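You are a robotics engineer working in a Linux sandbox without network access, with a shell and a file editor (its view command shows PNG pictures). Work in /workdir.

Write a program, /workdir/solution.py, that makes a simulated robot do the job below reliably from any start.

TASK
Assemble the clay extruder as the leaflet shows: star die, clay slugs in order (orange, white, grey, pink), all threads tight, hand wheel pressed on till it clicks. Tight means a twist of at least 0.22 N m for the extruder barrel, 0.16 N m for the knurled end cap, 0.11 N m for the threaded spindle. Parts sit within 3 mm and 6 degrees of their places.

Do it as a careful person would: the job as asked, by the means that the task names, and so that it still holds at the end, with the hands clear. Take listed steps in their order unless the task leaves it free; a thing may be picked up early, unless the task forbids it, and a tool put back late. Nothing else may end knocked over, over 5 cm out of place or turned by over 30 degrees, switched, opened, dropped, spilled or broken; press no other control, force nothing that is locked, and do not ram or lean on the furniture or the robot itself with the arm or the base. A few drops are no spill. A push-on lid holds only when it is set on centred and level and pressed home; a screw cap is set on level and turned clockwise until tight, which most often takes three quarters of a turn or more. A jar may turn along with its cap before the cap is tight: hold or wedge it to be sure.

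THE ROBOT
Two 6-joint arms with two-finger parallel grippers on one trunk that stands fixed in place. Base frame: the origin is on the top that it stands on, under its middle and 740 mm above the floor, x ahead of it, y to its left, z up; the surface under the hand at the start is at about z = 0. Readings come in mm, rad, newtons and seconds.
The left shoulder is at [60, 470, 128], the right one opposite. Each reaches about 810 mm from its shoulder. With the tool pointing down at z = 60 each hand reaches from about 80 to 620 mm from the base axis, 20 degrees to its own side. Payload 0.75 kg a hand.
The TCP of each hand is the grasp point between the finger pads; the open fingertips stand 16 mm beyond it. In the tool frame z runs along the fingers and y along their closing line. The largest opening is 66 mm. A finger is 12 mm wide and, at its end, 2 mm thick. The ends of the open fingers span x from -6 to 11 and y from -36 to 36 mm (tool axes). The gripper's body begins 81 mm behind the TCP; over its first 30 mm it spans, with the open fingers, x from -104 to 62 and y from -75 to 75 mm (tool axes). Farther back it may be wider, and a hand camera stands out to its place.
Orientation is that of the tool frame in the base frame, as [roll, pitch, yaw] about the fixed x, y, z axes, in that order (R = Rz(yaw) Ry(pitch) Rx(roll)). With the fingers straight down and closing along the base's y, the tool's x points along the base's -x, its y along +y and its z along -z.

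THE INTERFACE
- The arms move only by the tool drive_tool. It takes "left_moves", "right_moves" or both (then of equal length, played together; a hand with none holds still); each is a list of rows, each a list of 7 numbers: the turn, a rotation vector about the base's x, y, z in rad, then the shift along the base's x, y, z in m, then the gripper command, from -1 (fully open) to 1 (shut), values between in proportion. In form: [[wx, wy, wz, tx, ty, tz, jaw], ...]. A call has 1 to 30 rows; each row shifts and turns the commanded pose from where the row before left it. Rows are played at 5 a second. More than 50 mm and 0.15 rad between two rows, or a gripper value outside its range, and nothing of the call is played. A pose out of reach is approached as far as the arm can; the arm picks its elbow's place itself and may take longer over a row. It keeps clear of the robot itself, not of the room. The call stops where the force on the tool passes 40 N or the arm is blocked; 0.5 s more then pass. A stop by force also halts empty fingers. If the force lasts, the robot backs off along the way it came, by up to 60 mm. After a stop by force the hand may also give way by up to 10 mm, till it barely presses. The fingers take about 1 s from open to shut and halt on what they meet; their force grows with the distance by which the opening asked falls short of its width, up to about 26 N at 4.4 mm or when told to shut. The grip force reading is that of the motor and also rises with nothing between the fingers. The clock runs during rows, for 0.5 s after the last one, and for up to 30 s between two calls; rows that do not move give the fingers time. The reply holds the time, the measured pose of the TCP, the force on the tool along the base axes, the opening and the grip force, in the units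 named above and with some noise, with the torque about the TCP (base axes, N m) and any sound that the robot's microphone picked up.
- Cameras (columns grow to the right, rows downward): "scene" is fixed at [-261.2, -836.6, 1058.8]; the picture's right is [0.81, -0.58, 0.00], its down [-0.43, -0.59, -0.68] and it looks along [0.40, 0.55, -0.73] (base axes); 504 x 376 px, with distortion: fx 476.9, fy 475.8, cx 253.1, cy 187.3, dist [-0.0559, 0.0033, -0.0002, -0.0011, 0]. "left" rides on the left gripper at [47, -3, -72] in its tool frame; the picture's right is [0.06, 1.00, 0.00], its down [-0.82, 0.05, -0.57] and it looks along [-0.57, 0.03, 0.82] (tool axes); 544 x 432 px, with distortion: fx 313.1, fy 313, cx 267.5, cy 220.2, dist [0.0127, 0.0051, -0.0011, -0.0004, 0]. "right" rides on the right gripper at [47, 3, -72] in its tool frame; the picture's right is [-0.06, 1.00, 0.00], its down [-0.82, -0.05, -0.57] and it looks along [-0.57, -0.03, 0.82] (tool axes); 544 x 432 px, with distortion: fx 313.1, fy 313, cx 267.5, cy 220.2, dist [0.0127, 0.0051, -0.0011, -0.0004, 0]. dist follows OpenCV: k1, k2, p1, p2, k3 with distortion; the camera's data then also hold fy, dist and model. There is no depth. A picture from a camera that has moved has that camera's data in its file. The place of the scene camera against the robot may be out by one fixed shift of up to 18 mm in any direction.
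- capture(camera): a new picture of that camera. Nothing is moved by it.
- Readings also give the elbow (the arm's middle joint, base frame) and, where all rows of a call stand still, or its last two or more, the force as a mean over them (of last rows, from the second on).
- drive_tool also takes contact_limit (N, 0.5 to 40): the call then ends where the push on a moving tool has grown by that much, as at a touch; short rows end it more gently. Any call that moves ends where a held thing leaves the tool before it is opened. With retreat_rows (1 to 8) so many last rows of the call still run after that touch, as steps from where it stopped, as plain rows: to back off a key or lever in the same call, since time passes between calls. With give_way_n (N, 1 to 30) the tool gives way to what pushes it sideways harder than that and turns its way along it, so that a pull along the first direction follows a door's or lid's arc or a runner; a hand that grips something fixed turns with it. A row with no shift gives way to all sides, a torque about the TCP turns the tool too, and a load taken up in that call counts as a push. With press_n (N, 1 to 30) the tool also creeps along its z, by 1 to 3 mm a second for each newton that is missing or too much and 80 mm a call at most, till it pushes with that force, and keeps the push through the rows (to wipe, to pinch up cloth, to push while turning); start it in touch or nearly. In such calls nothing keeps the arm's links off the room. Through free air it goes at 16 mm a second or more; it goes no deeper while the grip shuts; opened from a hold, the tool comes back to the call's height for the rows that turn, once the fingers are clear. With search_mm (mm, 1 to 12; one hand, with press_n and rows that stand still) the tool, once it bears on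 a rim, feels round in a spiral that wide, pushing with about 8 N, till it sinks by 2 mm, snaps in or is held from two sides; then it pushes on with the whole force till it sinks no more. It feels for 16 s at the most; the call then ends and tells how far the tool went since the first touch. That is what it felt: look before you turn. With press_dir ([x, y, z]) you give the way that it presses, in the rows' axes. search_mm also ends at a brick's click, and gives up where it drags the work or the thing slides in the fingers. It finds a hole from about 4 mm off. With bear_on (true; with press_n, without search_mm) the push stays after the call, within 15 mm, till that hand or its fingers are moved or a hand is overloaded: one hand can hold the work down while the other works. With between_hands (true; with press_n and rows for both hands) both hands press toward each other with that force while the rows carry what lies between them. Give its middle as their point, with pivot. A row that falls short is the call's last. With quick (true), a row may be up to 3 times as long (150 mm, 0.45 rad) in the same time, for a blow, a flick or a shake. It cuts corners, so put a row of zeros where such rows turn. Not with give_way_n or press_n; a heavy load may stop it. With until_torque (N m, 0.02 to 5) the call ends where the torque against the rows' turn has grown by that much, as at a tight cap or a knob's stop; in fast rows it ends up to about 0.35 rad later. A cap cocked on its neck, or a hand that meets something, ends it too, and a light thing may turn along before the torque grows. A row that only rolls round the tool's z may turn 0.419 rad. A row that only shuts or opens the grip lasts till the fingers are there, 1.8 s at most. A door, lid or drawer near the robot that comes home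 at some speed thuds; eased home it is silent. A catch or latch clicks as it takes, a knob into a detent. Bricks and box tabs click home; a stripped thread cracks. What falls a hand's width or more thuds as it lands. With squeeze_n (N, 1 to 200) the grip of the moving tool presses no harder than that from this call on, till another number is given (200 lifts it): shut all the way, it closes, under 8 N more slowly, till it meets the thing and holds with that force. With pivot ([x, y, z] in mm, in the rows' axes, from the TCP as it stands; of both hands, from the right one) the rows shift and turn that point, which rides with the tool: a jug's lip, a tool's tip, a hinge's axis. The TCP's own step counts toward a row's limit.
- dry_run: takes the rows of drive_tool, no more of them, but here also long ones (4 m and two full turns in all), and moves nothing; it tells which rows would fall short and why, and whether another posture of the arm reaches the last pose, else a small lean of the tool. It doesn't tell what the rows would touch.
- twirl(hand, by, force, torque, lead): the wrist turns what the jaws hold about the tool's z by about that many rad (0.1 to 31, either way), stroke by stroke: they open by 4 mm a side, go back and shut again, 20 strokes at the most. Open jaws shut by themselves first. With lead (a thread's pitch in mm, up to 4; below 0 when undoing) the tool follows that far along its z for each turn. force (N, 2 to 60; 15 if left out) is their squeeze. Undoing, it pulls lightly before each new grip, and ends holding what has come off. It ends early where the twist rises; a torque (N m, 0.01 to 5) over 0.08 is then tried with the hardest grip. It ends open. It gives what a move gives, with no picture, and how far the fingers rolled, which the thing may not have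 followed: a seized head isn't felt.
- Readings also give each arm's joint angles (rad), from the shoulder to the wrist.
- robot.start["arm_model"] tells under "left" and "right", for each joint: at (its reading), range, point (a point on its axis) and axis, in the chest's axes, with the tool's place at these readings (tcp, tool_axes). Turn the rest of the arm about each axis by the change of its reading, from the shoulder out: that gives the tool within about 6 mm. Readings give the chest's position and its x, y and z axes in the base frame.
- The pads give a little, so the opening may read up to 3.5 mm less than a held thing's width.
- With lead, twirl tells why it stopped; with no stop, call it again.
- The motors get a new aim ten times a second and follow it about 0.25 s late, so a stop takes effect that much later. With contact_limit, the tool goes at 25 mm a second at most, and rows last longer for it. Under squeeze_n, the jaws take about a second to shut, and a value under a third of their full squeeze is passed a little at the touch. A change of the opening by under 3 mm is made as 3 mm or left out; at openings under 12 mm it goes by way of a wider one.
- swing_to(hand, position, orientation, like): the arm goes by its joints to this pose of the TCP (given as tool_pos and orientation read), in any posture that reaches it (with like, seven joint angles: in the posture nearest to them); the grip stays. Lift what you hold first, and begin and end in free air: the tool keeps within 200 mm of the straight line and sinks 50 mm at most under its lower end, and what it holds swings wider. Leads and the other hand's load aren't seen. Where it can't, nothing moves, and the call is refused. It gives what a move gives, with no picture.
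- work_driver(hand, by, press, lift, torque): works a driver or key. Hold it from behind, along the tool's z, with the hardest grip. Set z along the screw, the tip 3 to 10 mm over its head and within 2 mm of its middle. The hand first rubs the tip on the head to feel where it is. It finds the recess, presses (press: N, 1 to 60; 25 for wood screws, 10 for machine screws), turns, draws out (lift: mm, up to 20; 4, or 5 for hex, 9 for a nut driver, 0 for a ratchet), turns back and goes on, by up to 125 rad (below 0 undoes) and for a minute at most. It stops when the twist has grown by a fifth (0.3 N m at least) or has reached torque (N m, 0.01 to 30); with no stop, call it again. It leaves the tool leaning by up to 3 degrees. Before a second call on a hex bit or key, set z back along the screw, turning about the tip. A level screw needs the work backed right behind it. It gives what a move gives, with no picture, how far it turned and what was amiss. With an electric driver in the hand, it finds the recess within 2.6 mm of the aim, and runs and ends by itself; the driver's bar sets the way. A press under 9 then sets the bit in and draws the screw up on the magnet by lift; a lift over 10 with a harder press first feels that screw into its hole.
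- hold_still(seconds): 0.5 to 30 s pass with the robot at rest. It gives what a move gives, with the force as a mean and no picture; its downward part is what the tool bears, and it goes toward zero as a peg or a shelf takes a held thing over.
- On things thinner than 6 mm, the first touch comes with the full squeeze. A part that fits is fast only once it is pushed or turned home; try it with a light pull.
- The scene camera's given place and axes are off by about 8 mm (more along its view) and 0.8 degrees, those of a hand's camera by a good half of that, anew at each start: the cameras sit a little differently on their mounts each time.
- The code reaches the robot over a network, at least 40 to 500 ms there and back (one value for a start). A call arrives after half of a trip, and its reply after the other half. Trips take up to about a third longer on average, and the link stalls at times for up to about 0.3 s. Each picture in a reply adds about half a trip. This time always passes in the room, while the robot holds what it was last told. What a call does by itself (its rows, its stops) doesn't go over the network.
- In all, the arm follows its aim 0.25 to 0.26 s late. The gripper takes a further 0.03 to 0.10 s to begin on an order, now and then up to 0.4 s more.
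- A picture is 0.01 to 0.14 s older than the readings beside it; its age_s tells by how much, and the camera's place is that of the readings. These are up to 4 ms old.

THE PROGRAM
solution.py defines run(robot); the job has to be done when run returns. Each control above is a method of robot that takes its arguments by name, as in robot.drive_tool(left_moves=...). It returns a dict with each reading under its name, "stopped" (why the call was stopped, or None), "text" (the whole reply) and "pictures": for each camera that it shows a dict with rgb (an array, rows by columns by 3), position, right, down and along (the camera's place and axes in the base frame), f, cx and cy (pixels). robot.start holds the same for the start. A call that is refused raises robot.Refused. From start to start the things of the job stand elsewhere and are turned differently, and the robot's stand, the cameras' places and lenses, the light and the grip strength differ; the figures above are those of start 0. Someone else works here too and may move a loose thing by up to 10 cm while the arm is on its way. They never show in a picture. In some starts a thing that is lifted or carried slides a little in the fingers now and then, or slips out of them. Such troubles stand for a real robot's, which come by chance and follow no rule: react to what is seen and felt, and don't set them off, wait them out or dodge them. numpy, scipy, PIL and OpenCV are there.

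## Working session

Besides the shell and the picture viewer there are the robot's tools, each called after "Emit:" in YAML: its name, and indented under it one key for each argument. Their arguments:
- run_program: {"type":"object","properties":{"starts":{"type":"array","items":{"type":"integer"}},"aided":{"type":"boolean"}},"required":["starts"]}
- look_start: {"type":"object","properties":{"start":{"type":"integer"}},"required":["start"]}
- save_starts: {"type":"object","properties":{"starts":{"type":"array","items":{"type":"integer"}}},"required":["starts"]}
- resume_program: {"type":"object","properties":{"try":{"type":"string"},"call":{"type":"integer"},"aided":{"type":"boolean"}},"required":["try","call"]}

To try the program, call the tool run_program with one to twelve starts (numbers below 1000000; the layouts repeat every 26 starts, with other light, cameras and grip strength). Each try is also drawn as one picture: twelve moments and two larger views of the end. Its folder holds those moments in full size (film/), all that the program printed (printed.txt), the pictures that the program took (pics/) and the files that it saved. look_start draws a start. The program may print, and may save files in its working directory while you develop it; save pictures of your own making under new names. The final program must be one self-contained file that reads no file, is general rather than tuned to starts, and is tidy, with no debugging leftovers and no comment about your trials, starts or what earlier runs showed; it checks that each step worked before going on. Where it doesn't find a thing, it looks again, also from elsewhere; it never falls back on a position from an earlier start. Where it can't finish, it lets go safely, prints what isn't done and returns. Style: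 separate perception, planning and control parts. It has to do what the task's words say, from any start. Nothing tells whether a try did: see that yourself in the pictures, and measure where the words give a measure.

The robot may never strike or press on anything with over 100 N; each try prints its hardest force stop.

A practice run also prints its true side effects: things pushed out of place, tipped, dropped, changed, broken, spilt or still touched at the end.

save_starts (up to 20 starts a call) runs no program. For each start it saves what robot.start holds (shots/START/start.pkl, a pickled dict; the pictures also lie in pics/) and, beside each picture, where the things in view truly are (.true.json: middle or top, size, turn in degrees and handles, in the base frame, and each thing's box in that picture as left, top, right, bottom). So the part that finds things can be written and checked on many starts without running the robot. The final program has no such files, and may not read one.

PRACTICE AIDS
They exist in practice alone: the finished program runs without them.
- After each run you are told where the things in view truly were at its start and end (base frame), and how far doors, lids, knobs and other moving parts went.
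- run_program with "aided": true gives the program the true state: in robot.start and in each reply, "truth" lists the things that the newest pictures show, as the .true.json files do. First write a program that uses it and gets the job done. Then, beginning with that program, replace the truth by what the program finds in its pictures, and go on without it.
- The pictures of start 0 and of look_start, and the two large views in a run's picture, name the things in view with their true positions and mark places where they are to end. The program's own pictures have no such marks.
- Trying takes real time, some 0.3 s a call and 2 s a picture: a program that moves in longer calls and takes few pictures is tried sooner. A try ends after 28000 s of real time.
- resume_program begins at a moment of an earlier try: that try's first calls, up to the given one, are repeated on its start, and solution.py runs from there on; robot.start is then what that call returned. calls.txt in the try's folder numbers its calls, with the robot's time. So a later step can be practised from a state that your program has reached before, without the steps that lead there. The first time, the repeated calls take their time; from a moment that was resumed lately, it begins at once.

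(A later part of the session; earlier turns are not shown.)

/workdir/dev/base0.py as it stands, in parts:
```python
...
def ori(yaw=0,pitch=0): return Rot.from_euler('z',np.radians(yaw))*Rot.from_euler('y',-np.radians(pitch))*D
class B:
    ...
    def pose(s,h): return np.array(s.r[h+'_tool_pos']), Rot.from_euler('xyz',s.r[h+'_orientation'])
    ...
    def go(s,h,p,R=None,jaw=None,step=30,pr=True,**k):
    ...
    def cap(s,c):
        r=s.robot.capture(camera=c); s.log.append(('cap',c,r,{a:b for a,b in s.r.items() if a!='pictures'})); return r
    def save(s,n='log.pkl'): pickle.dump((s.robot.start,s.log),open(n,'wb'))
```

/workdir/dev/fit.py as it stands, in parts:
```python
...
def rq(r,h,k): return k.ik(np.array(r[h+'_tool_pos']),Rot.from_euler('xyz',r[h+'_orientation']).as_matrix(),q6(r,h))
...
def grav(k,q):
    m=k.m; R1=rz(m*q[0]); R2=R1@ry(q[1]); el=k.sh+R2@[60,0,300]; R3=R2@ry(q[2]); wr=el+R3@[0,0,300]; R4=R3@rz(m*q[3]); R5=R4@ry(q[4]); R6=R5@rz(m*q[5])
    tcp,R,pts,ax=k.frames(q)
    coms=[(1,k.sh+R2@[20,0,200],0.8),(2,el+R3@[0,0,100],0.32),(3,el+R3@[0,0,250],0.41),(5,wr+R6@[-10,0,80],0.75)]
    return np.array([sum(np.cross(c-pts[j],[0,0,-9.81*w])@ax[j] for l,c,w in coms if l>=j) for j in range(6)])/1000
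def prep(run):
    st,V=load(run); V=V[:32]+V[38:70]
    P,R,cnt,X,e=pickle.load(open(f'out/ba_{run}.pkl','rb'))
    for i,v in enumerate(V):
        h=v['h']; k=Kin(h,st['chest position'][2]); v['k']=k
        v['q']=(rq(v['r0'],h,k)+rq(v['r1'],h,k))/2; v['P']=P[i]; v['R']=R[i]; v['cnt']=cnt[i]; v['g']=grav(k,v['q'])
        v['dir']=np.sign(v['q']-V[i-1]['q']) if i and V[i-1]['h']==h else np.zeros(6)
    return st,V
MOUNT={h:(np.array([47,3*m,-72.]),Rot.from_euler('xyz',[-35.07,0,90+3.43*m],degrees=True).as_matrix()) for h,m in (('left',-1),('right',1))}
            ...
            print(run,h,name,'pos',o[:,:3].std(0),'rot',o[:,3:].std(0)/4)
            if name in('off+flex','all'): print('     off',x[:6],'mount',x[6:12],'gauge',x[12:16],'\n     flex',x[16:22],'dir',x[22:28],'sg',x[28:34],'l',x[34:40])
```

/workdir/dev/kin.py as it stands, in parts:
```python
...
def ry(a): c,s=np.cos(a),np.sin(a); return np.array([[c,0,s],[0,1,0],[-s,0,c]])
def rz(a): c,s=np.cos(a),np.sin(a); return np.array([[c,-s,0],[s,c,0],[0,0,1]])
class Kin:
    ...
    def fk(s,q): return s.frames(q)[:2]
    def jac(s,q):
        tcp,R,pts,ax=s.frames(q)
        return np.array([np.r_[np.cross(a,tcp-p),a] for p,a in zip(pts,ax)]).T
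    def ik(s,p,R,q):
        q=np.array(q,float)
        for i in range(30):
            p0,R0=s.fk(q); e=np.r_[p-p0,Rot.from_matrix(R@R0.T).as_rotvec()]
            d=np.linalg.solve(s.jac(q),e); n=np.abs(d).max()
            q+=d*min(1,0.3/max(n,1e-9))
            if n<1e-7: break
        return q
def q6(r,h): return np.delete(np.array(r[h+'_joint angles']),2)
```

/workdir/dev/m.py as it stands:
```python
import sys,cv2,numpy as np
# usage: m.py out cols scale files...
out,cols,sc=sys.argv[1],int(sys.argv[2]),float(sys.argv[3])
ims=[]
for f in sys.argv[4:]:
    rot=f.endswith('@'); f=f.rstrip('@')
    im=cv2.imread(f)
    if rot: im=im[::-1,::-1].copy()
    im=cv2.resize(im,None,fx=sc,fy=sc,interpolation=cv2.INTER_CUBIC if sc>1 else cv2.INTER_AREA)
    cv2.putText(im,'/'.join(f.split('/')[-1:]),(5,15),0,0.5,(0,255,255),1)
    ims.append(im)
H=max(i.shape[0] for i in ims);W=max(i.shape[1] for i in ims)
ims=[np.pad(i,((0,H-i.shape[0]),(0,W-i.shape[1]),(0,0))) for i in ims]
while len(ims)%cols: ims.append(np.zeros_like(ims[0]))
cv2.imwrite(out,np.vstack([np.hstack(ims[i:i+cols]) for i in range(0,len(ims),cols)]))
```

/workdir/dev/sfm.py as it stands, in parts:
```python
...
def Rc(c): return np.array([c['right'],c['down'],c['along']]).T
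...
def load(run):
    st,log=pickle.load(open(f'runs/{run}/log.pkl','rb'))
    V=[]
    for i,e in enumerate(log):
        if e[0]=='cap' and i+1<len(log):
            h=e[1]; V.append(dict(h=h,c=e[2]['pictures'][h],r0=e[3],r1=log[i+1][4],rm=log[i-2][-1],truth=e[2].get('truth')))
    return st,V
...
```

```bash
cd /workdir; cat > dev/ba.py <<'E'
import sys; sys.path.insert(0,'dev')
from sfm import *
import scipy.sparse as sp, scipy.sparse.linalg as sl
run=sys.argv[1]; st,V=load(run); V=V[:32]+V[38:70]
obs,pts=pickle.load(open(f'out/tracks_{run}.pkl','rb'))
ci=obs[:,0].astype(int); pi=obs[:,1].astype(int); n=len(V); hh=(ci>=32).astype(int)
P0=np.array([v['c']['position'] for v in V]); R0=np.array([Rc(v['c']) for v in V])
NI=6
def unpack(x): return P0+x[:6*n].reshape(n,6)[:,:3], Rot.from_rotvec(x[:6*n].reshape(n,6)[:,3:]/100).as_matrix()@R0, np.c_[pts[:,:2]+x[6*n+NI:].reshape(-1,2),pts[:,2]]
def f(x):
    P,R,X=unpack(x); Y=np.einsum('ni,nij->nj',X[pi]-P[ci],R[ci]); I=x[6*n:6*n+NI].reshape(2,3)[hh]
    return (Y[:,:2]/Y[:,2:]*(313+I[:,:1])+I[:,1:]-obs[:,2:]*313)
x=np.zeros(6*n+NI+2*len(pts)); N=len(obs)
prior=np.r_[np.full(6*n,0.002),np.full(NI,float(sys.argv[2]) if len(sys.argv)>2 else 0.01),np.full(2*len(pts),1e-4)]
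for it,sc in enumerate([30,10,5,3,1,1,.5,.3,.3,.3,.3,.3,.3,.3]):
    r=f(x); w=1/np.sqrt(1+(r**2).sum(1)/sc**2); rows=[];cols=[];vals=[]
    for kind,m in (('c',6),('i',3),('p',2)):
        for k in range(m):
            d=np.zeros_like(x)
            if kind=='c': d[k:6*n:6]=1e-4; col=6*ci+k
            elif kind=='i': d[6*n+k:6*n+NI:3]=1e-4; col=6*n+3*hh+k
            else: d[6*n+NI+k::2]=1e-4; col=6*n+NI+2*pi+k
            J=(f(x+d)-r)/1e-4*w[:,None]
            rows+=[2*np.arange(N),2*np.arange(N)+1]; cols+=[col,col]; vals+=[J[:,0],J[:,1]]
    J=sp.csr_matrix((np.concatenate(vals),(np.concatenate(rows),np.concatenate(cols))),shape=(2*N,len(x)))
    x-=sl.spsolve((J.T@J+sp.diags(prior**2)).tocsc(),J.T@(r*w[:,None]).ravel()+prior**2*x)
e=np.hypot(*f(x).T); print('med err',np.median(e),(e<1).mean(),'intr',x[6*n:6*n+NI])
P,R,X=unpack(x); cnt=np.bincount(ci[e<1],minlength=n)
pickle.dump((P,R,cnt,X,e),open(f'out/ba_{run}.pkl','wb'))
E
for s in 1 4 7; do python3 dev/ba.py 005_start$s;python3 dev/ba.py 005_start$s 100; done; sed -i "s/for name,use in .*/for name,use in (('off',[]),('all',['f','d','s','l'])):/; s/name in('off+flex','all')/name in('off',)/" dev/fit.py; python3 dev/fit.py 005_start1 005_start4 005_start7 | grep -v flex
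```

```text
med err 0.06894789172589535 0.9969643308879332 intr [-0.71 -0.59 -0.6  -0.27 -0.35 -0.55]
med err 0.07060212400648379 0.9969643308879332 intr [ 0. -0. -0.  0. -0. -0.]
med err 0.07886440711985845 0.9940942080546463 intr [-0.44 -0.33 -0.6   1.17 -0.4   0.09]
med err 0.07969145075984083 0.9939518998149993 intr [ 0. -0. -0.  0. -0. -0.]
med err 0.09364215537443704 0.9957300562382837 intr [-0.96 -0.63 -0.7  -0.38 -0.36 -0.9 ]
med err 0.09616890581525267 0.9960424911476776 intr [ 0. -0. -0.  0. -0. -0.]
005_start1 right off pos [0.42 0.45 0.51] rot [0.12 0.1  0.06]
     off [-0.18  0.13 -0.02  0.21  1.22  1.08] mount [-8.13 -1.12  9.34  0.1  -0.03  1.58] gauge [ 0.58 -0.12 -0.07 -1.52] 
005_start1 right all pos [0.4 0.4 0.5] rot [0.11 0.1  0.06]
005_start1 left off pos [0.31 0.38 0.67] rot [0.16 0.08 0.08]
     off [-0.15  0.14  0.23  0.93 -0.2   0.5 ] mount [-5.66  2.59  1.63  0.19 -0.05 -2.33] gauge [ 1.49 -1.85 -0.34 -1.53] 
005_start1 left all pos [0.33 0.27 0.58] rot [0.12 0.1  0.09]
005_start4 right off pos [0.56 0.58 0.38] rot [0.14 0.11 0.05]
     off [-0.59 -0.08  0.03  2.59 -0.85 -1.01] mount [ 3.03  0.67 -6.49 -0.01  0.25 -1.4 ] gauge [ 6.9   4.55 -0.98  2.25] 
005_start4 right all pos [0.57 0.57 0.32] rot [0.13 0.1  0.05]
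005_start4 left off pos [1.22 0.44 0.51] rot [0.11 0.24 0.06]
     off [-1.1   0.09  0.33  0.08  3.66 -1.62] mount [-1.38  1.71 -6.15 -0.09 -0.26  0.29] gauge [ 1.65  5.91 -0.04  2.32] 
005_start4 left all pos [1.24 0.38 0.46] rot [0.09 0.23 0.06]
005_start7 right off pos [0.91 0.74 0.42] rot [0.18 0.21 0.06]
     off [-0.02  0.12  0.09  1.44 -2.53 -1.67] mount [-5.5  -0.62  2.69  0.24  0.41 -1.45] gauge [ 3.65  8.03  0.69 -1.32] 
005_start7 right all pos [0.89 0.77 0.39] rot [0.18 0.16 0.07]
005_start7 left off pos [0.51 0.49 0.41] rot [0.09 0.14 0.07]
     off [-0.31 -0.03 -0.23  2.87 -1.74 -1.07] mount [-5.48  2.44  3.51 -0.07  0.02 -0.64] gauge [ 0.79 -0.89 -0.31 -1.76] 
005_start7 left all pos [0.49 0.47 0.36] rot [0.09 0.13 0.07]
```

```bash
cd /workdir; cat > dev/ba2.py <<'E'
import sys; sys.path.insert(0,'dev')
from fit import *
import scipy.sparse as sp, scipy.sparse.linalg as sl
run=sys.argv[1]; st,V=prep(run)
obs,pts=pickle.load(open(f'out/tracks_{run}.pkl','rb'))
e=pickle.load(open(f'out/ba_{run}.pkl','rb'))[4]; obs=obs[e<0.5]
obs[:,2:]+=0.5/313
ci=obs[:,0].astype(int); pi=obs[:,1].astype(int); n=len(V); N=len(obs)
def E(v): 
    T=np.eye(4); T[:3,:3]=Rot.from_rotvec(np.radians(v[3:])).as_matrix(); T[:3,3]=v[:3]; return T
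def TT(R,p=(0,0,0)):
    T=np.eye(4); T[:3,:3]=R; T[:3,3]=p; return T
for v in V:
    h=v['h']; c=v['c']; Rt=Rc(c)@MOUNT[h][1].T
    v['qc']=v['k'].ik(c['position']-Rt@MOUNT[h][0],Rt,v['q'])
NP=80
def cam(v,x,src):
    q=v[src]+np.radians(x[:6]+x[12:18]*v['g']+x[18:24]*v['dir']+x[24:30]*np.tanh(v['g']/.05)+x[66:72]*v['q']); m=v['k'].m; g=x[30:66].reshape(6,6)
    T=TT(np.eye(3),v['k'].sh)@E(g[0])@TT(rz(m*q[0]))@E(g[1])@TT(ry(q[1]))@TT(np.eye(3),[60,0,300])@E(g[2])@TT(ry(q[2]))@TT(np.eye(3),[0,0,300])@E(g[3])@TT(rz(m*q[3]))@E(g[4])@TT(ry(q[4]))@E(g[5])@TT(rz(m*q[5]))@TT(np.eye(3),[0,0,200])
    T=T@TT(np.eye(3),MOUNT[v['h']][0])@E(x[6:12])@TT(MOUNT[v['h']][1])
    return T
def solve(active,src):
    x=np.zeros((2,NP)); X=pts.copy()
    def f(x,X):
        T=np.array([cam(v,x[int(v['h']=='left')],src) for v in V]); Y=np.einsum('ni,nij->nj',X[pi]-T[ci,:3,3],T[ci,:3,:3])
        return (Y[:,:2]/Y[:,2:]-obs[:,2:])*313
    na=2*len(active)
    for sc in (30,5,2,1,1):
        r=f(x,X); w=1/np.sqrt(1+(r**2).sum(1)/sc**2); rows=[];cols=[];vals=[]
        for k,a in enumerate(active):
            d=np.zeros_like(x); d[:,a]=1e-4; J=(f(x+d,X)-r)/1e-4*w[:,None]; col=2*k+(ci>=32)
            rows+=[2*np.arange(N),2*np.arange(N)+1]; cols+=[col,col]; vals+=[J[:,0],J[:,1]]
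        for k in range(2):
            d=np.zeros(3); d[k]=1e-4; J=(f(x,X+d)-r)/1e-4*w[:,None]; col=na+2*pi+k
            rows+=[2*np.arange(N),2*np.arange(N)+1]; cols+=[col,col]; vals+=[J[:,0],J[:,1]]
        J=sp.csr_matrix((np.concatenate(vals),(np.concatenate(rows),np.concatenate(cols))),shape=(2*N,na+2*len(X)))
        pr=np.r_[np.full(na,1.0),np.full(2*len(X),1e-4)]; cur=np.r_[x[:,active].T.ravel(),np.zeros(2*len(X))]
        d=-sl.spsolve((J.T@J+sp.diags(pr**2)).tocsc(),J.T@(r*w[:,None]).ravel()+pr**2*cur)
        x[:,active]+=d[:na].reshape(-1,2).T; X[:,:2]+=d[na:].reshape(-1,2)
    r=f(x,X); return x,r
base=list(range(5))+list(range(6,12))
for name,act,src in (('off',base,'q'),('off cam',base,'qc'),('flex',base+[13,14,15,16],'q'),('dir',base+list(range(18,24)),'q'),('gs',base+[27,28],'q'),('scale',base+list(range(66,72)),'q'),('geom',base+list(range(30,66)),'q')):
    x,r=solve(act,src); print(name,'rms',r[ci<32].std(),r[ci>=32].std())
    if name=='off' : print(x[:,act])
    elif name not in('geom','off cam'): print(x[:,act[11:]])
E
python3 dev/ba2.py 005_start4; python3 dev/ba2.py 005_start7
```

```text
off rms 0.34107253671742566 0.3948106974122883
[[ 0.2   0.19 -0.15  2.53 -0.56  4.37 -0.54 -6.29  0.    0.06 -2.42]
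 [-1.28  0.01  0.49  0.38  3.77 -1.36  2.64 -5.24 -0.16 -0.32  2.  ]]
off cam rms 0.48175776304968926 0.5095476467596316
flex rms 0.2503407327736617 0.34900471386744486
[[ 0.06  0.07  0.55  0.1 ]
 [ 0.06  0.01  0.24 -0.18]]
dir rms 0.29467846649446283 0.3767630557036834
[[ 0.    0.   -0.03  0.01  0.01  0.  ]
 [-0.    0.03 -0.01  0.   -0.   -0.01]]
gs rms 0.33298193724307695 0.37156103264506857
[[ 0.02 -0.02]
 [-0.01 -0.05]]
scale rms 0.199023277822209 0.31926195194089513
[[ 0.08  0.08 -0.18 -0.26 -0.19 -0.01]
 [ 0.1   0.19 -0.15 -0.23 -0.16  0.02]]
geom rms 0.18020286967602006 0.23998264652371706
off rms 0.3209978690464204 0.31312278736423294
[[-0.75 -0.02 -0.    1.59 -2.29 -5.89 -2.06  4.23  0.3   0.49 -3.12]
 [-1.25  0.13 -0.39  2.78 -1.65 -4.84  2.46  3.32 -0.11  0.02  0.39]]
off cam rms 0.35002918054064364 0.3554966313738149
flex rms 0.3001250847689868 0.28909179713519806
[[ 0.02 -0.02  0.    0.02]
 [ 0.01 -0.06  0.23  0.14]]
dir rms 0.29687484297377986 0.29807732240934137
[[-0.01  0.02 -0.01 -0.   -0.01 -0.01]
 [ 0.   -0.01 -0.01 -0.    0.01 -0.01]]
gs rms 0.31638079612185777 0.30780895320814167
[[-0.01 -0.01]
 [ 0.02 -0.  ]]
scale rms 0.27054136332627265 0.26896118799905894
[[ 0.08  0.09 -0.13 -0.14 -0.14  0.05]
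 [ 0.11  0.08 -0.02 -0.09  0.   -0.02]]
geom rms 0.2322682448293232 0.24767031197264733
```

```bash
cd /workdir; cat > dev/t3.py <<'E'
import sys; sys.path.insert(0,'dev')
from fit import *
for run in ('005_start1','005_start4','005_start7'):
    st,log=pickle.load(open(f'runs/{run}/log.pkl','rb'))
    K={h:Kin(h,st['chest position'][2]) for h in ('left','right')}
    cmd={h:[np.array(st[h+'_tool_pos']),Rot.from_euler('xyz',st[h+'_orientation']).as_matrix()] for h in K}
    rec={'left':[],'right':[]}; 
    for i,e in enumerate(log):
        if e[0]!='drive': continue
        h=e[1]; k=K[h]; prev=None
        for r in e[2]:
            prev=(cmd[h][0].copy(),cmd[h][1].copy())
            cmd[h][0]=cmd[h][0]+np.array(r[3:6])*1000; cmd[h][1]=Rot.from_rotvec(r[:3]).as_matrix()@cmd[h][1]
        if len(e[2])>2 and np.abs(e[2][0][:6]).max()>0 and i+3<len(log) and log[i+2][0]=='cap':
            q=rq(log[i+3][4],h,k); qc=k.ik(*cmd[h],q); qp=k.ik(*prev,q); q0=rq(e[4],h,k)
            rec[h].append((np.degrees(qc-q),np.degrees(qc-qp),grav(k,q),np.degrees(q-q0)))
    for h in K:
        A=np.array(rec[h]); print(run,h,'creep rms',A[:,3].std(0))
        for j in range(6):
            m=np.abs(A[:,1,j])>0.25
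            X=np.c_[np.ones(m.sum()),np.sign(A[m,1,j]),A[m,2,j]*(j>0)]; c=np.linalg.lstsq(X,A[m,0,j],rcond=None)[0]
            print('   ',j,m.sum(),c,'res %.2f'%(A[m,0,j]-X@c).std(),'mean %.2f'%(c[0]+c[2]*A[m,2,j].mean()))
E
python3 dev/t3.py
cat dev/base0.py dev/kin.py > solution.py; cat >> solution.py <<'E'
def run(robot):
    b=B(robot)
    b.go('left',[250,300,250],ori(0,0),pr=False)
    b.go('right',[351,0,110],ori(50,0),jaw=1); b.cap('right')
    b.go('right',[351,0,52]); b.cap('right')
    u=np.array([-0.3,-0.95,0]); p=np.array([351,0,52.])
    for i in range(10):
        p=p+u*17; b.go('right',p,step=5); t=[t for t in b.r['truth'] if 'stand' in t['name']]; print(t[0]['centre'] if t else None)
    b.cap('right')
    p=p-u*25; b.go('right',p,step=5)
    b.go('right',p+[0,0,100]); b.cap('right')
    b.save()
E
```

```text
005_start1 left creep rms [0.05 0.13 0.22 0.12 0.13 0.17]
    0 31 [0.27 0.26 0.  ] res 0.34 mean 0.27
    1 30 [ 1.05  0.37 -0.2 ] res 0.67 mean 0.02
    2 30 [ 5.37  0.03 -1.47] res 1.10 mean 0.42
    3 31 [-0.62  0.2  -4.11] res 0.40 mean -0.65
    4 28 [-0.68  0.04  2.1 ] res 1.03 mean -0.86
    5 33 [ -0.16   0.29 483.75] res 0.39 mean 0.46
005_start1 right creep rms [0.04 0.16 0.31 0.1  0.18 0.11]
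    0 27 [0.35 0.08 0.  ] res 0.40 mean 0.35
    1 32 [-0.05  0.36  0.03] res 0.54 mean 0.12
    2 32 [ 3.66  0.48 -1.2 ] res 1.08 mean -0.44
    3 29 [-0.73  0.1  -2.74] res 0.58 mean -0.78
    4 29 [-0.14  0.42  1.77] res 0.92 mean -0.25
    5 33 [ -0.     0.1  240.48] res 0.36 mean 0.29
005_start4 left creep rms [0.09 0.16 0.31 0.11 0.17 0.12]
    0 31 [0.51 0.2  0.  ] res 0.36 mean 0.51
    1 30 [ 0.91  0.3  -0.17] res 0.66 mean 0.02
    2 30 [ 6.54  0.02 -1.72] res 1.02 mean 0.78
    3 31 [-0.79  0.21 -2.66] res 0.37 mean -0.81
    4 28 [-1.    0.    3.59] res 1.06 mean -1.32
    5 33 [ -0.24   0.3  574.38] res 0.36 mean 0.71
005_start4 right creep rms [0.05 0.14 0.26 0.12 0.15 0.14]
    0 27 [0.36 0.05 0.  ] res 0.40 mean 0.36
    1 32 [-0.15  0.25  0.09] res 0.63 mean 0.32
    2 32 [ 4.73  0.49 -1.72] res 1.37 mean -1.14
    3 29 [-0.58  0.14 -2.5 ] res 0.58 mean -0.63
    4 29 [0.26 0.33 1.57] res 1.09 mean 0.16
    5 33 [  0.17   0.14 184.33] res 0.36 mean 0.37
005_start7 left creep rms [0.06 0.13 0.19 0.14 0.12 0.16]
    0 31 [0.28 0.25 0.  ] res 0.42 mean 0.28
    1 30 [ 0.95  0.48 -0.18] res 0.70 mean 0.00
    2 30 [ 6.66  0.19 -1.88] res 1.09 mean 0.36
    3 31 [-0.64  0.3  -3.35] res 0.36 mean -0.67
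    4 28 [-0.7   0.01  2.17] res 1.05 mean -0.89
    5 33 [ -0.38   0.38 562.81] res 0.37 mean 0.39
005_start7 right creep rms [0.08 0.14 0.23 0.11 0.12 0.14]
    0 28 [0.5  0.07 0.  ] res 0.32 mean 0.50
    1 32 [0.03 0.29 0.03] res 0.73 mean 0.20
    2 32 [ 3.68  0.52 -1.31] res 1.37 mean -0.79
    3 29 [-0.71  0.16 -2.09] res 0.48 mean -0.75
    4 29 [-0.12  0.4   2.08] res 1.05 mean -0.27
    5 33 [  0.25   0.08 137.38] res 0.34 mean 0.42
```

Emit:
run_program:
  starts: [14]
  aided: true

```text
start 14: the program ran to its end; ended at 25 s after 19 calls; force stops 0; side effects: none; picture: runs/006_start14/film.png
truly, at the start (base frame, mm): cast extruder stand middle [351.0, 0.0, 31.0], turned -90.0 degrees; six-sided die holder middle [291.0, 160.0, 27.0], turned -90.0 degrees; star die middle [196.0, 269.0, 10.0], turned -61.0 degrees; orange clay slug middle [286.0, -104.0, 17.0], turned 11.0 degrees; white clay slug middle [148.0, -184.0, 8.0], turned -65.0 degrees; grey clay slug middle [274.0, -321.0, 17.0], turned 18.0 degrees; pink clay slug middle [442.0, -30.0, 17.0], turned 73.0 degrees; extruder piston middle [352.0, -299.0, 18.0], turned -170.0 degrees; extruder barrel middle [482.0, 154.0, 26.0], turned 80.0 degrees; knurled end cap middle [500.0, -127.0, 21.0], turned 51.0 degrees; threaded spindle middle [375.0, -397.0, 20.0], turned -119.0 degrees; hand wheel middle [449.0, 326.0, 19.0], turned 26.0 degrees; extruder ware board middle [371.0, 0.0, 5.0], turned -90.0 degrees; spindle block middle [441.0, -270.0, 32.0], turned -90.0 degrees; clay extruder leaflet middle [644.0, 0.0, 133.0], turned -90.0 degrees
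truly, at the end (base frame, mm): cast extruder stand middle [296.0, -132.0, 31.0], turned -80.0 degrees; six-sided die holder middle [290.0, 158.0, 27.0], turned -90.0 degrees; star die middle [195.0, 268.0, 10.0], turned -63.0 degrees; orange clay slug middle [281.0, -219.0, 17.0], turned 33.0 degrees; white clay slug middle [148.0, -184.0, 8.0], turned -65.0 degrees; grey clay slug middle [273.0, -323.0, 17.0], turned 18.0 degrees; pink clay slug middle [441.0, -32.0, 17.0], turned 73.0 degrees; extruder piston middle [351.0, -301.0, 18.0], turned -170.0 degrees; extruder barrel middle [481.0, 153.0, 26.0], turned 80.0 degrees; knurled end cap middle [499.0, -129.0, 21.0], turned 51.0 degrees; threaded spindle middle [374.0, -399.0, 20.0], turned -119.0 degrees; hand wheel middle [448.0, 324.0, 19.0], turned 26.0 degrees; extruder ware board middle [370.0, -2.0, 5.0], turned -90.0 degrees; spindle block middle [440.0, -272.0, 32.0], turned -90.0 degrees; square die middle [290.0, 323.0, 14.0], turned -90.0 degrees; clay extruder leaflet middle [644.0, 0.0, 133.0], turned -90.0 degrees
right [351   0 110] err [-1.5 -4.3 -2.6] [-0.2  1.2 -0.6] F [-2.2, -4.5, -1.6] w 0.0 4.7 []
right [351   0  52] err [-0.2 -1.5  3.8] [ 0.6  0.8 -0.3] F [0.5, 0.9, 0.2] w 0.0 6.0 []
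right [345.9 -16.1  52. ] err [1.2 8.3 3.4] [ 2.1 -0.1 -0.1] F [9.9, 15.6, 3.6] w 0.0 7.7 []
[351.0, 0.0, 31.0]
right [340.8 -32.3  52. ] err [-0.6 12.1  3.7] [ 2.6 -0.3  0.4] F [8.6, 18.1, 4.6] w 0.0 9.2 []
[344.0, -11.0, 31.0]
right [335.7 -48.4  52. ] err [-3.2 13.3  4.4] [ 2.4 -0.2  0.5] F [8.1, 16.9, 2.7] w 0.0 10.6 []
[336.0, -26.0, 31.0]
right [330.6 -64.6  52. ] err [-4.6 15.1  5.3] [ 2.6 -0.1  0.8] F [7.9, 17.1, 2.0] w 0.0 12.1 []
[330.0, -40.0, 31.0]
right [325.5 -80.8  52. ] err [-5.9 16.7  5.8] [ 2.6 -0.1  0.9] F [7.3, 17.6, 3.6] w 0.0 13.6 []
[324.0, -54.0, 31.0]
right [320.4 -96.9  52. ] err [-6.5 18.7  6.8] [ 2.9 -0.2  1.1] F [6.2, 19.2, 2.0] w 0.0 15.1 []
[318.0, -68.0, 31.0]
right [ 315.3 -113.1   52. ] err [-6.7 18.6  7.2] [ 2.8 -0.1  1.2] F [6.1, 16.3, 2.7] w 0.0 16.5 []
[313.0, -84.0, 31.0]
right [ 310.2 -129.2   52. ] err [-7.  18.8  7.8] [ 2.8 -0.1  1.2] F [6.3, 17.2, 1.8] w 0.0 18.0 []
[307.0, -99.0, 31.0]
right [ 305.1 -145.4   52. ] err [-6.5 19.7  8.6] [ 3.  -0.1  1.2] F [5.4, 17.1, 3.2] w 0.0 19.5 []
[303.0, -114.0, 31.0]
right [ 300.  -161.5   52. ] err [-6.4 17.7  8.6] [ 2.7 -0.   1.1] F [4.4, 14.3, 4.2] w 0.0 20.9 []
[296.0, -132.0, 31.0]
right [ 307.5 -137.8   52. ] err [-8.1 -1.2  2.2] [0.3 1.2 0.6] F [-2.3, -2.9, 1.7] w 0.0 22.8 []
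right [ 307.5 -137.8  152. ] err [-5.3 -0.5 -9.3] [-0.7  1.9  0.3] F [-0.6, 0.2, -0.8] w 0.0 24.3 []
```

```bash
cd /workdir; cat dev/base0.py dev/kin.py > solution.py; cat >> solution.py <<'E'
def run(robot):
    b=B(robot); h='right'; k=Kin(h,robot.start['chest position'][2]); out=[]
    b.go('left',[250,300,250],ori(0,0),pr=False)
    for P in ([300,-140,180],[250,-330,60]):
        b.go(h,P,ori(50,0),pr=False)
        qc=k.ik(b.cmd[h][0],b.cmd[h][1].as_matrix(),q6(b.r,h))
        for j in range(6):
            st=np.radians([0.2,0.25,0.4,0.4,0.4,0.4][j])
            for s in [1]*7+[-1]*14+[1]*7:
                qc[j]+=s*st; p,R=k.fk(qc); b.go(h,p,Rot.from_matrix(R),pr=False)
                p,R=b.pose(h); out.append((j,qc.copy(),k.ik(p,R.as_matrix(),qc),b.r[h+'_force']))
    pickle.dump(out,open('o.pkl','wb'))
E
```

```text
(no output)
```

Emit:
run_program:
  starts: [14]

```text
start 14: the program ran to its end; ended at 301 s after 339 calls; force stops 0; side effects: none; picture: runs/007_start14/film.png
truly, at the start (base frame, mm): cast extruder stand middle [351.0, 0.0, 31.0], turned -90.0 degrees; six-sided die holder middle [291.0, 160.0, 27.0], turned -90.0 degrees; star die middle [196.0, 269.0, 10.0], turned -61.0 degrees; orange clay slug middle [286.0, -104.0, 17.0], turned 11.0 degrees; white clay slug middle [148.0, -184.0, 8.0], turned -65.0 degrees; grey clay slug middle [274.0, -321.0, 17.0], turned 18.0 degrees; pink clay slug middle [442.0, -30.0, 17.0], turned 73.0 degrees; extruder piston middle [352.0, -299.0, 18.0], turned -170.0 degrees; extruder barrel middle [482.0, 154.0, 26.0], turned 80.0 degrees; knurled end cap middle [500.0, -127.0, 21.0], turned 51.0 degrees; threaded spindle middle [375.0, -397.0, 20.0], turned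 -119.0 degrees; hand wheel middle [449.0, 326.0, 19.0], turned 26.0 degrees; extruder ware board middle [371.0, 0.0, 5.0], turned -90.0 degrees; spindle block middle [441.0, -270.0, 32.0], turned -90.0 degrees; clay extruder leaflet middle [644.0, 0.0, 133.0], turned -90.0 degrees
truly, at the end (base frame, mm): cast extruder stand middle [351.0, 0.0, 31.0], turned -90.0 degrees; six-sided die holder middle [291.0, 160.0, 27.0], turned -90.0 degrees; star die middle [196.0, 269.0, 10.0], turned -61.0 degrees; orange clay slug middle [286.0, -104.0, 17.0], turned 11.0 degrees; white clay slug middle [148.0, -184.0, 8.0], turned -65.0 degrees; grey clay slug middle [274.0, -321.0, 17.0], turned 18.0 degrees; pink clay slug middle [442.0, -30.0, 17.0], turned 73.0 degrees; extruder piston middle [352.0, -299.0, 18.0], turned -170.0 degrees; extruder barrel middle [482.0, 154.0, 26.0], turned 80.0 degrees; knurled end cap middle [500.0, -127.0, 21.0], turned 51.0 degrees; threaded spindle middle [375.0, -397.0, 20.0], turned -119.0 degrees; hand wheel middle [449.0, 326.0, 19.0], turned 26.0 degrees; spindle block middle [441.0, -270.0, 32.0], turned -90.0 degrees; square die middle [291.0, 325.0, 14.0], turned -90.0 degrees; extruder ware board middle [371.0, 0.0, 5.0], turned -90.0 degrees; sealed red paint pot middle [666.0, -427.0, 31.0], turned -78.0 degrees
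```

```bash
cd /workdir; python3 -c "import matplotlib; print(matplotlib.__version__)"; which gcc cc; cat > dev/t4.py <<'E'
import pickle,numpy as np,glob,cv2
o=pickle.load(open(sorted(glob.glob('runs/*/o.pkl'))[-1],'rb'))
qc=np.degrees([x[1] for x in o]); q=np.degrees([x[2] for x in o])
im=np.full((1080,1400,3),255,np.uint8)
for j in range(6):
    for a,col in ((qc,(0,0,255)),(q,(255,0,0))):
        for s in (0,168):
            y=a[s:s+168,j]-qc[s+167,j]; pts=np.c_[20+4*np.arange(s,s+168),90+180*j-y*28].astype(np.int32)
            cv2.polylines(im,[pts],False,col,1)
    for d in range(-3,4): cv2.line(im,(0,90+180*j+28*d),(10,90+180*j+28*d),(0,0,0))
cv2.imwrite('out/a.png',im)
E
python3 dev/t4.py
```

```text
Traceback (most recent call last):
  File "<string>", line 1, in <module>
    import matplotlib; print(matplotlib.__version__)
    ^^^^^^^^^^^^^^^^^
ModuleNotFoundError: No module named 'matplotlib'
which: no gcc in (/usr/local/sbin:/usr/local/bin:/usr/sbin:/usr/bin:/sbin:/bin)
which: no cc in (/usr/local/sbin:/usr/local/bin:/usr/sbin:/usr/bin:/sbin:/bin)
```

View /workdir/out/a.png

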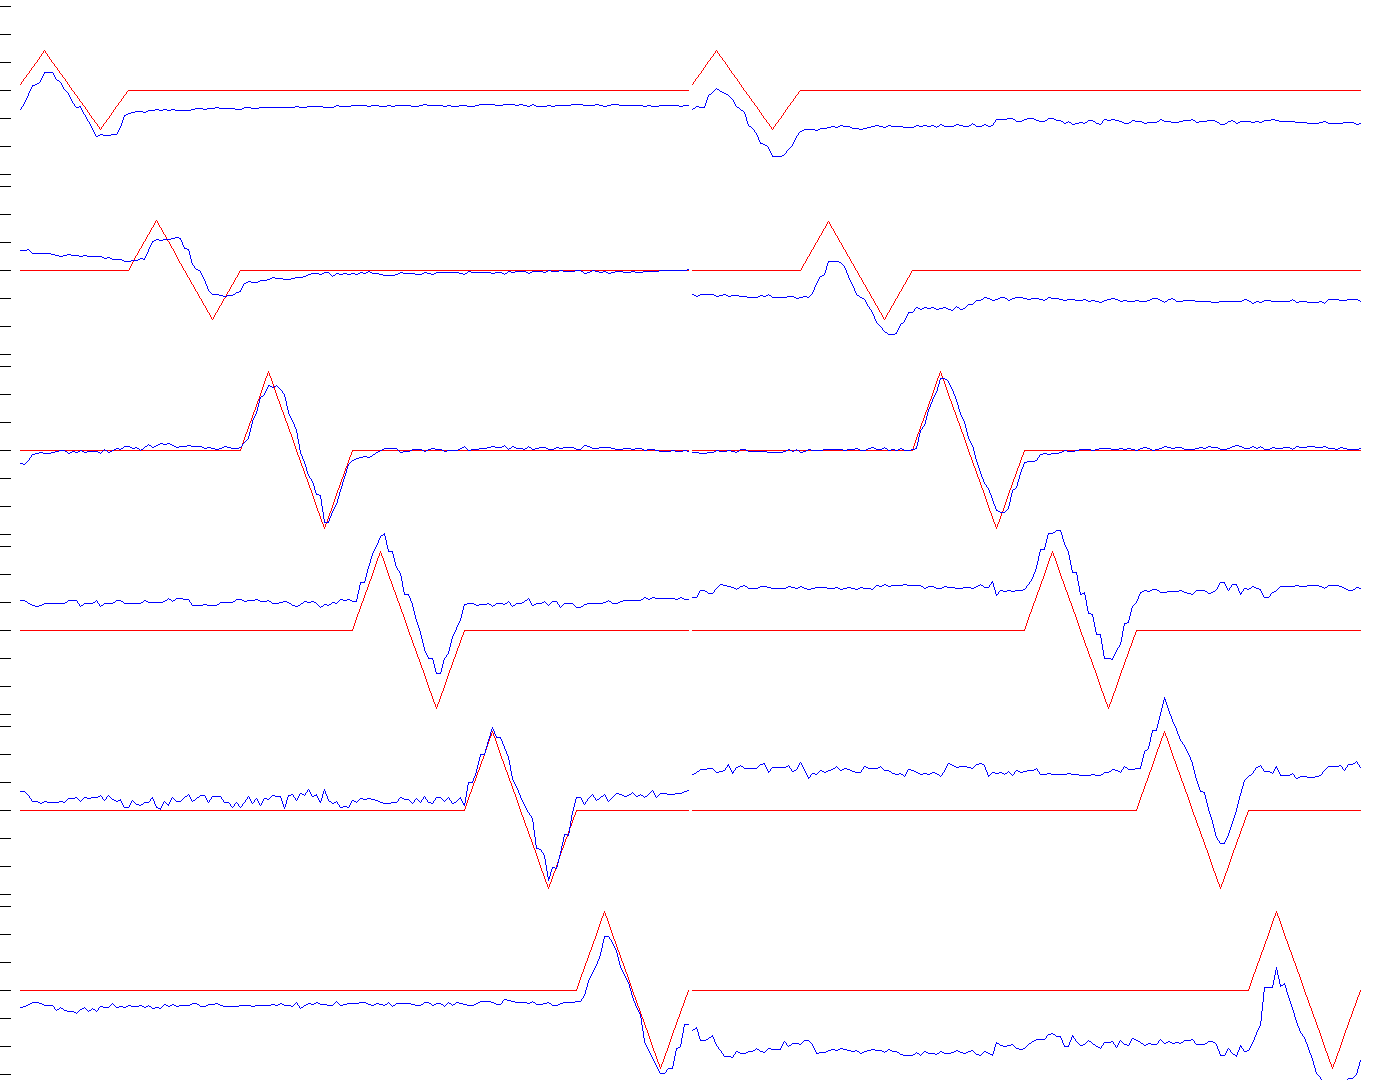

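```bash
cd /workdir; cat > dev/t3.py <<'E'
import sys; sys.path.insert(0,'dev')
from fit import *
OFF={'005_start4':{'right':[0,0.19,-0.15,2.53,-0.56,-2.42],'left':[0,0.01,0.49,0.38,3.77,2.0]},'005_start7':{'right':[0,0,0,1.59,-2.29,-3.1],'left':[0,.13,-.39,2.78,-1.65,.39]}}
for run in OFF:
    st,log=pickle.load(open(f'runs/{run}/log.pkl','rb'))
    K={h:Kin(h,st['chest position'][2]) for h in ('left','right')}
    off={h:np.radians(OFF[run][h]) for h in K}
    cmd={h:list(K[h].fk(rq(st,h,K[h])+off[h])) for h in K}
    rec={'left':[],'right':[]}; 
    for i,e in enumerate(log):
        if e[0]!='drive': continue
        h=e[1]; k=K[h]; prev=None
        for r in e[2]:
            prev=(cmd[h][0].copy(),cmd[h][1].copy())
            cmd[h][0]=cmd[h][0]+np.array(r[3:6])*1000; cmd[h][1]=Rot.from_rotvec(r[:3]).as_matrix()@cmd[h][1]
        if len(e[2])>2 and np.abs(e[2][0][:6]).max()>0 and i+3<len(log) and log[i+2][0]=='cap':
            q=rq(log[i+3][4],h,k)+off[h]; qc=k.ik(*cmd[h],q); qp=k.ik(*prev,q); q0=rq(e[4],h,k)+off[h]
            rec[h].append((np.degrees(qc-q),np.degrees(qc-qp),grav(k,q),np.degrees(q-q0)))
    for h in K:
        A=np.array(rec[h]); print(run,h,'creep rms',A[:,3].std(0))
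        for j in range(6):
            m=np.abs(A[:,1,j])>0.25
            X=np.c_[np.ones(m.sum()),np.sign(A[m,1,j]),A[m,2,j]*(0<j<5)]; c=np.linalg.lstsq(X,A[m,0,j],rcond=None)[0]
            print('   ',j,m.sum(),c,'res %.2f'%(A[m,0,j]-X@c).std(),'mean %.2f'%(c[0]+c[2]*A[m,2,j].mean()))
E
python3 dev/t3.py
```

```text
005_start4 left creep rms [0.09 0.16 0.31 0.11 0.17 0.12]
    0 31 [1.57 0.84 0.  ] res 1.34 mean 1.57
    1 30 [ 1.33  0.33 -0.61] res 2.50 mean -1.83
    2 29 [ 52.54  -2.14 -14.61] res 3.41 mean 4.01
    3 31 [-3.49  1.04 -4.05] res 1.55 mean -3.51
    4 28 [-3.08 -0.05 13.7 ] res 3.93 mean -4.87
    5 32 [ 1.45 -1.05  0.  ] res 1.72 mean 1.45
005_start4 right creep rms [0.05 0.14 0.26 0.12 0.15 0.14]
    0 29 [0.75 0.08 0.  ] res 0.84 mean 0.75
    1 32 [0.37 0.31 0.3 ] res 1.14 mean 2.00
    2 31 [-3.79  1.33  0.09] res 2.40 mean -3.47
    3 28 [-1.62  0.14 -5.75] res 1.34 mean -1.58
    4 29 [ 1.9   0.14 -7.97] res 1.80 mean 2.40
    5 33 [ 0.51 -0.12  0.  ] res 0.89 mean 0.51
005_start7 left creep rms [0.06 0.13 0.19 0.14 0.12 0.16]
    0 32 [0.6  0.18 0.  ] res 0.67 mean 0.60
    1 31 [0.31 0.6  0.28] res 1.66 mean 1.75
    2 33 [-17.38   1.74   4.54] res 2.68 mean -2.04
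    3 32 [-1.24  0.43 -7.5 ] res 1.07 mean -1.11
    4 30 [ 1.96  0.62 -6.68] res 2.22 mean 2.44
    5 33 [0.27 0.04 0.  ] res 0.94 mean 0.27
005_start7 right creep rms [0.08 0.14 0.23 0.11 0.12 0.14]
    0 28 [0.26 0.07 0.  ] res 0.42 mean 0.26
    1 32 [1.28 0.56 0.15] res 1.16 mean 2.08
    2 31 [-11.08   1.45   2.17] res 2.24 mean -3.63
    3 28 [-0.33  0.09 -2.95] res 0.57 mean -0.33
    4 29 [ 2.69 -0.12 -9.93] res 1.79 mean 3.10
    5 33 [0.04 0.18 0.  ] res 0.55 mean 0.04
```

```bash
cd /workdir; cat > dev/t3.py <<'E'
import sys; sys.path.insert(0,'dev')
from fit import *
for run in ('005_start1','005_start4','005_start7'):
    st,log=pickle.load(open(f'runs/{run}/log.pkl','rb'))
    K={h:Kin(h,st['chest position'][2]) for h in ('left','right')}
    cmd={h:list(K[h].fk(rq(st,h,K[h]))) for h in K}
    rec={'left':[],'right':[]}; 
    for i,e in enumerate(log):
        if e[0]!='drive': continue
        h=e[1]; k=K[h]; prev=None
        for r in e[2]:
            prev=(cmd[h][0].copy(),cmd[h][1].copy())
            cmd[h][0]=cmd[h][0]+np.array(r[3:6])*1000; cmd[h][1]=Rot.from_rotvec(r[:3]).as_matrix()@cmd[h][1]
        if len(e[2])>2 and np.abs(e[2][0][:6]).max()>0 and i+3<len(log) and log[i+2][0]=='cap':
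            q=rq(log[i+1][4],h,k); qc=k.ik(*cmd[h],q); qp=k.ik(*prev,q); q0=rq(e[4],h,k)
            rec[h].append((np.degrees(qc-q),np.degrees(qc-qp),grav(k,q),np.linalg.inv(k.jac(q))@np.block([[np.eye(3),np.zeros((3,3))],[np.zeros((3,3)),k.fk(q)[1]*np.pi/180]])))
    for h in K:
        X=[];Y=[]
        for e,d,g,Ji in rec[h]:
            for j in range(6):
                if abs(d[j])<0.3: continue
                x=np.zeros(22); x[:6]=-np.degrees(Ji[j]); x[6+j]=np.sign(d[j])
                if 0<j<5: x[11+j]=g[j]
                X.append(x); Y.append((e[j],j))
        X=np.array(X); Y=np.array(Y); c=np.linalg.lstsq(X,Y[:,0],rcond=None)[0]; r=Y[:,0]-X@c
        print(run,h,'init',c[:6],'dead',c[6:12],'g',c[12:16],'res',np.array([r[Y[:,1]==j].std() for j in range(6)]), st[h+'_force'],st[h+'_orientation'])
E
python3 dev/t3.py
```

```text
005_start1 left init [-2.18  1.55  8.72  0.98 -0.92  0.21] dead [0.33 0.56 0.29 0.09 0.1  0.27] g [-0.21 -0.01 -1.24  0.01] res [0.2  0.28 0.45 0.13 0.3  0.31] [0.8, 0.1, -0.2] [3.126, -0.014, 3.136]
005_start1 right init [-1.09 -1.66  6.89 -0.81 -1.06  0.09] dead [0.24 0.63 0.4  0.03 0.13 0.27] g [-0.16 -0.13 -1.69 -0.33] res [0.16 0.32 0.6  0.16 0.37 0.25] [0.4, 0.0, 0.2] [-3.127, -0.016, -3.136]
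005_start4 left init [-1.21  2.43  9.46  1.16 -0.66  0.22] dead [0.29 0.49 0.31 0.1  0.07 0.24] g [-0.18  0.01 -1.16  1.13] res [0.2  0.28 0.43 0.13 0.28 0.28] [0.0, -0.9, -0.1] [3.121, -0.012, 3.135]
005_start4 right init [-2.38 -3.37  5.93 -0.82 -1.15  0.04] dead [0.26 0.57 0.24 0.13 0.03 0.34] g [-0.21 -0.06 -0.29 -0.39] res [0.14 0.31 0.55 0.11 0.38 0.2 ] [-0.3, 0.6, -0.6] [-3.129, -0.016, -3.138]
005_start7 left init [-1.61  0.66  8.14  1.06 -0.82  0.15] dead [0.29 0.65 0.54 0.16 0.09 0.3 ] g [-0.16 -0.11 -1.14 -0.27] res [0.26 0.32 0.43 0.14 0.33 0.3 ] [-0.9, 0.8, 0.2] [3.123, -0.014, 3.136]
005_start7 right init [-2.03 -3.32  6.45 -1.08 -0.75  0.08] dead [0.28 0.54 0.34 0.14 0.05 0.26] g [-0.19 -0.09 -0.96 -0.91] res [0.21 0.35 0.55 0.12 0.35 0.27] [0.5, -0.8, 0.8] [-3.126, -0.012, -3.138]
```

```bash
cd /workdir
P=runs/005_start1/pics; F=($(ls $P/*_right.png | tail -n 6)); python3 dev/m.py out/a.png 3 1.2 ${F[0]}@ ${F[1]}@ ${F[2]}@ ${F[3]}@ ${F[4]}@ out/fm_right.png@; python3 -c "
import cv2,numpy as np
im=cv2.imread('out/a.png'); cv2.imwrite('out/a.png',(255*(im/255.)**0.5).astype(np.uint8))"
```

```text
(no output)
```

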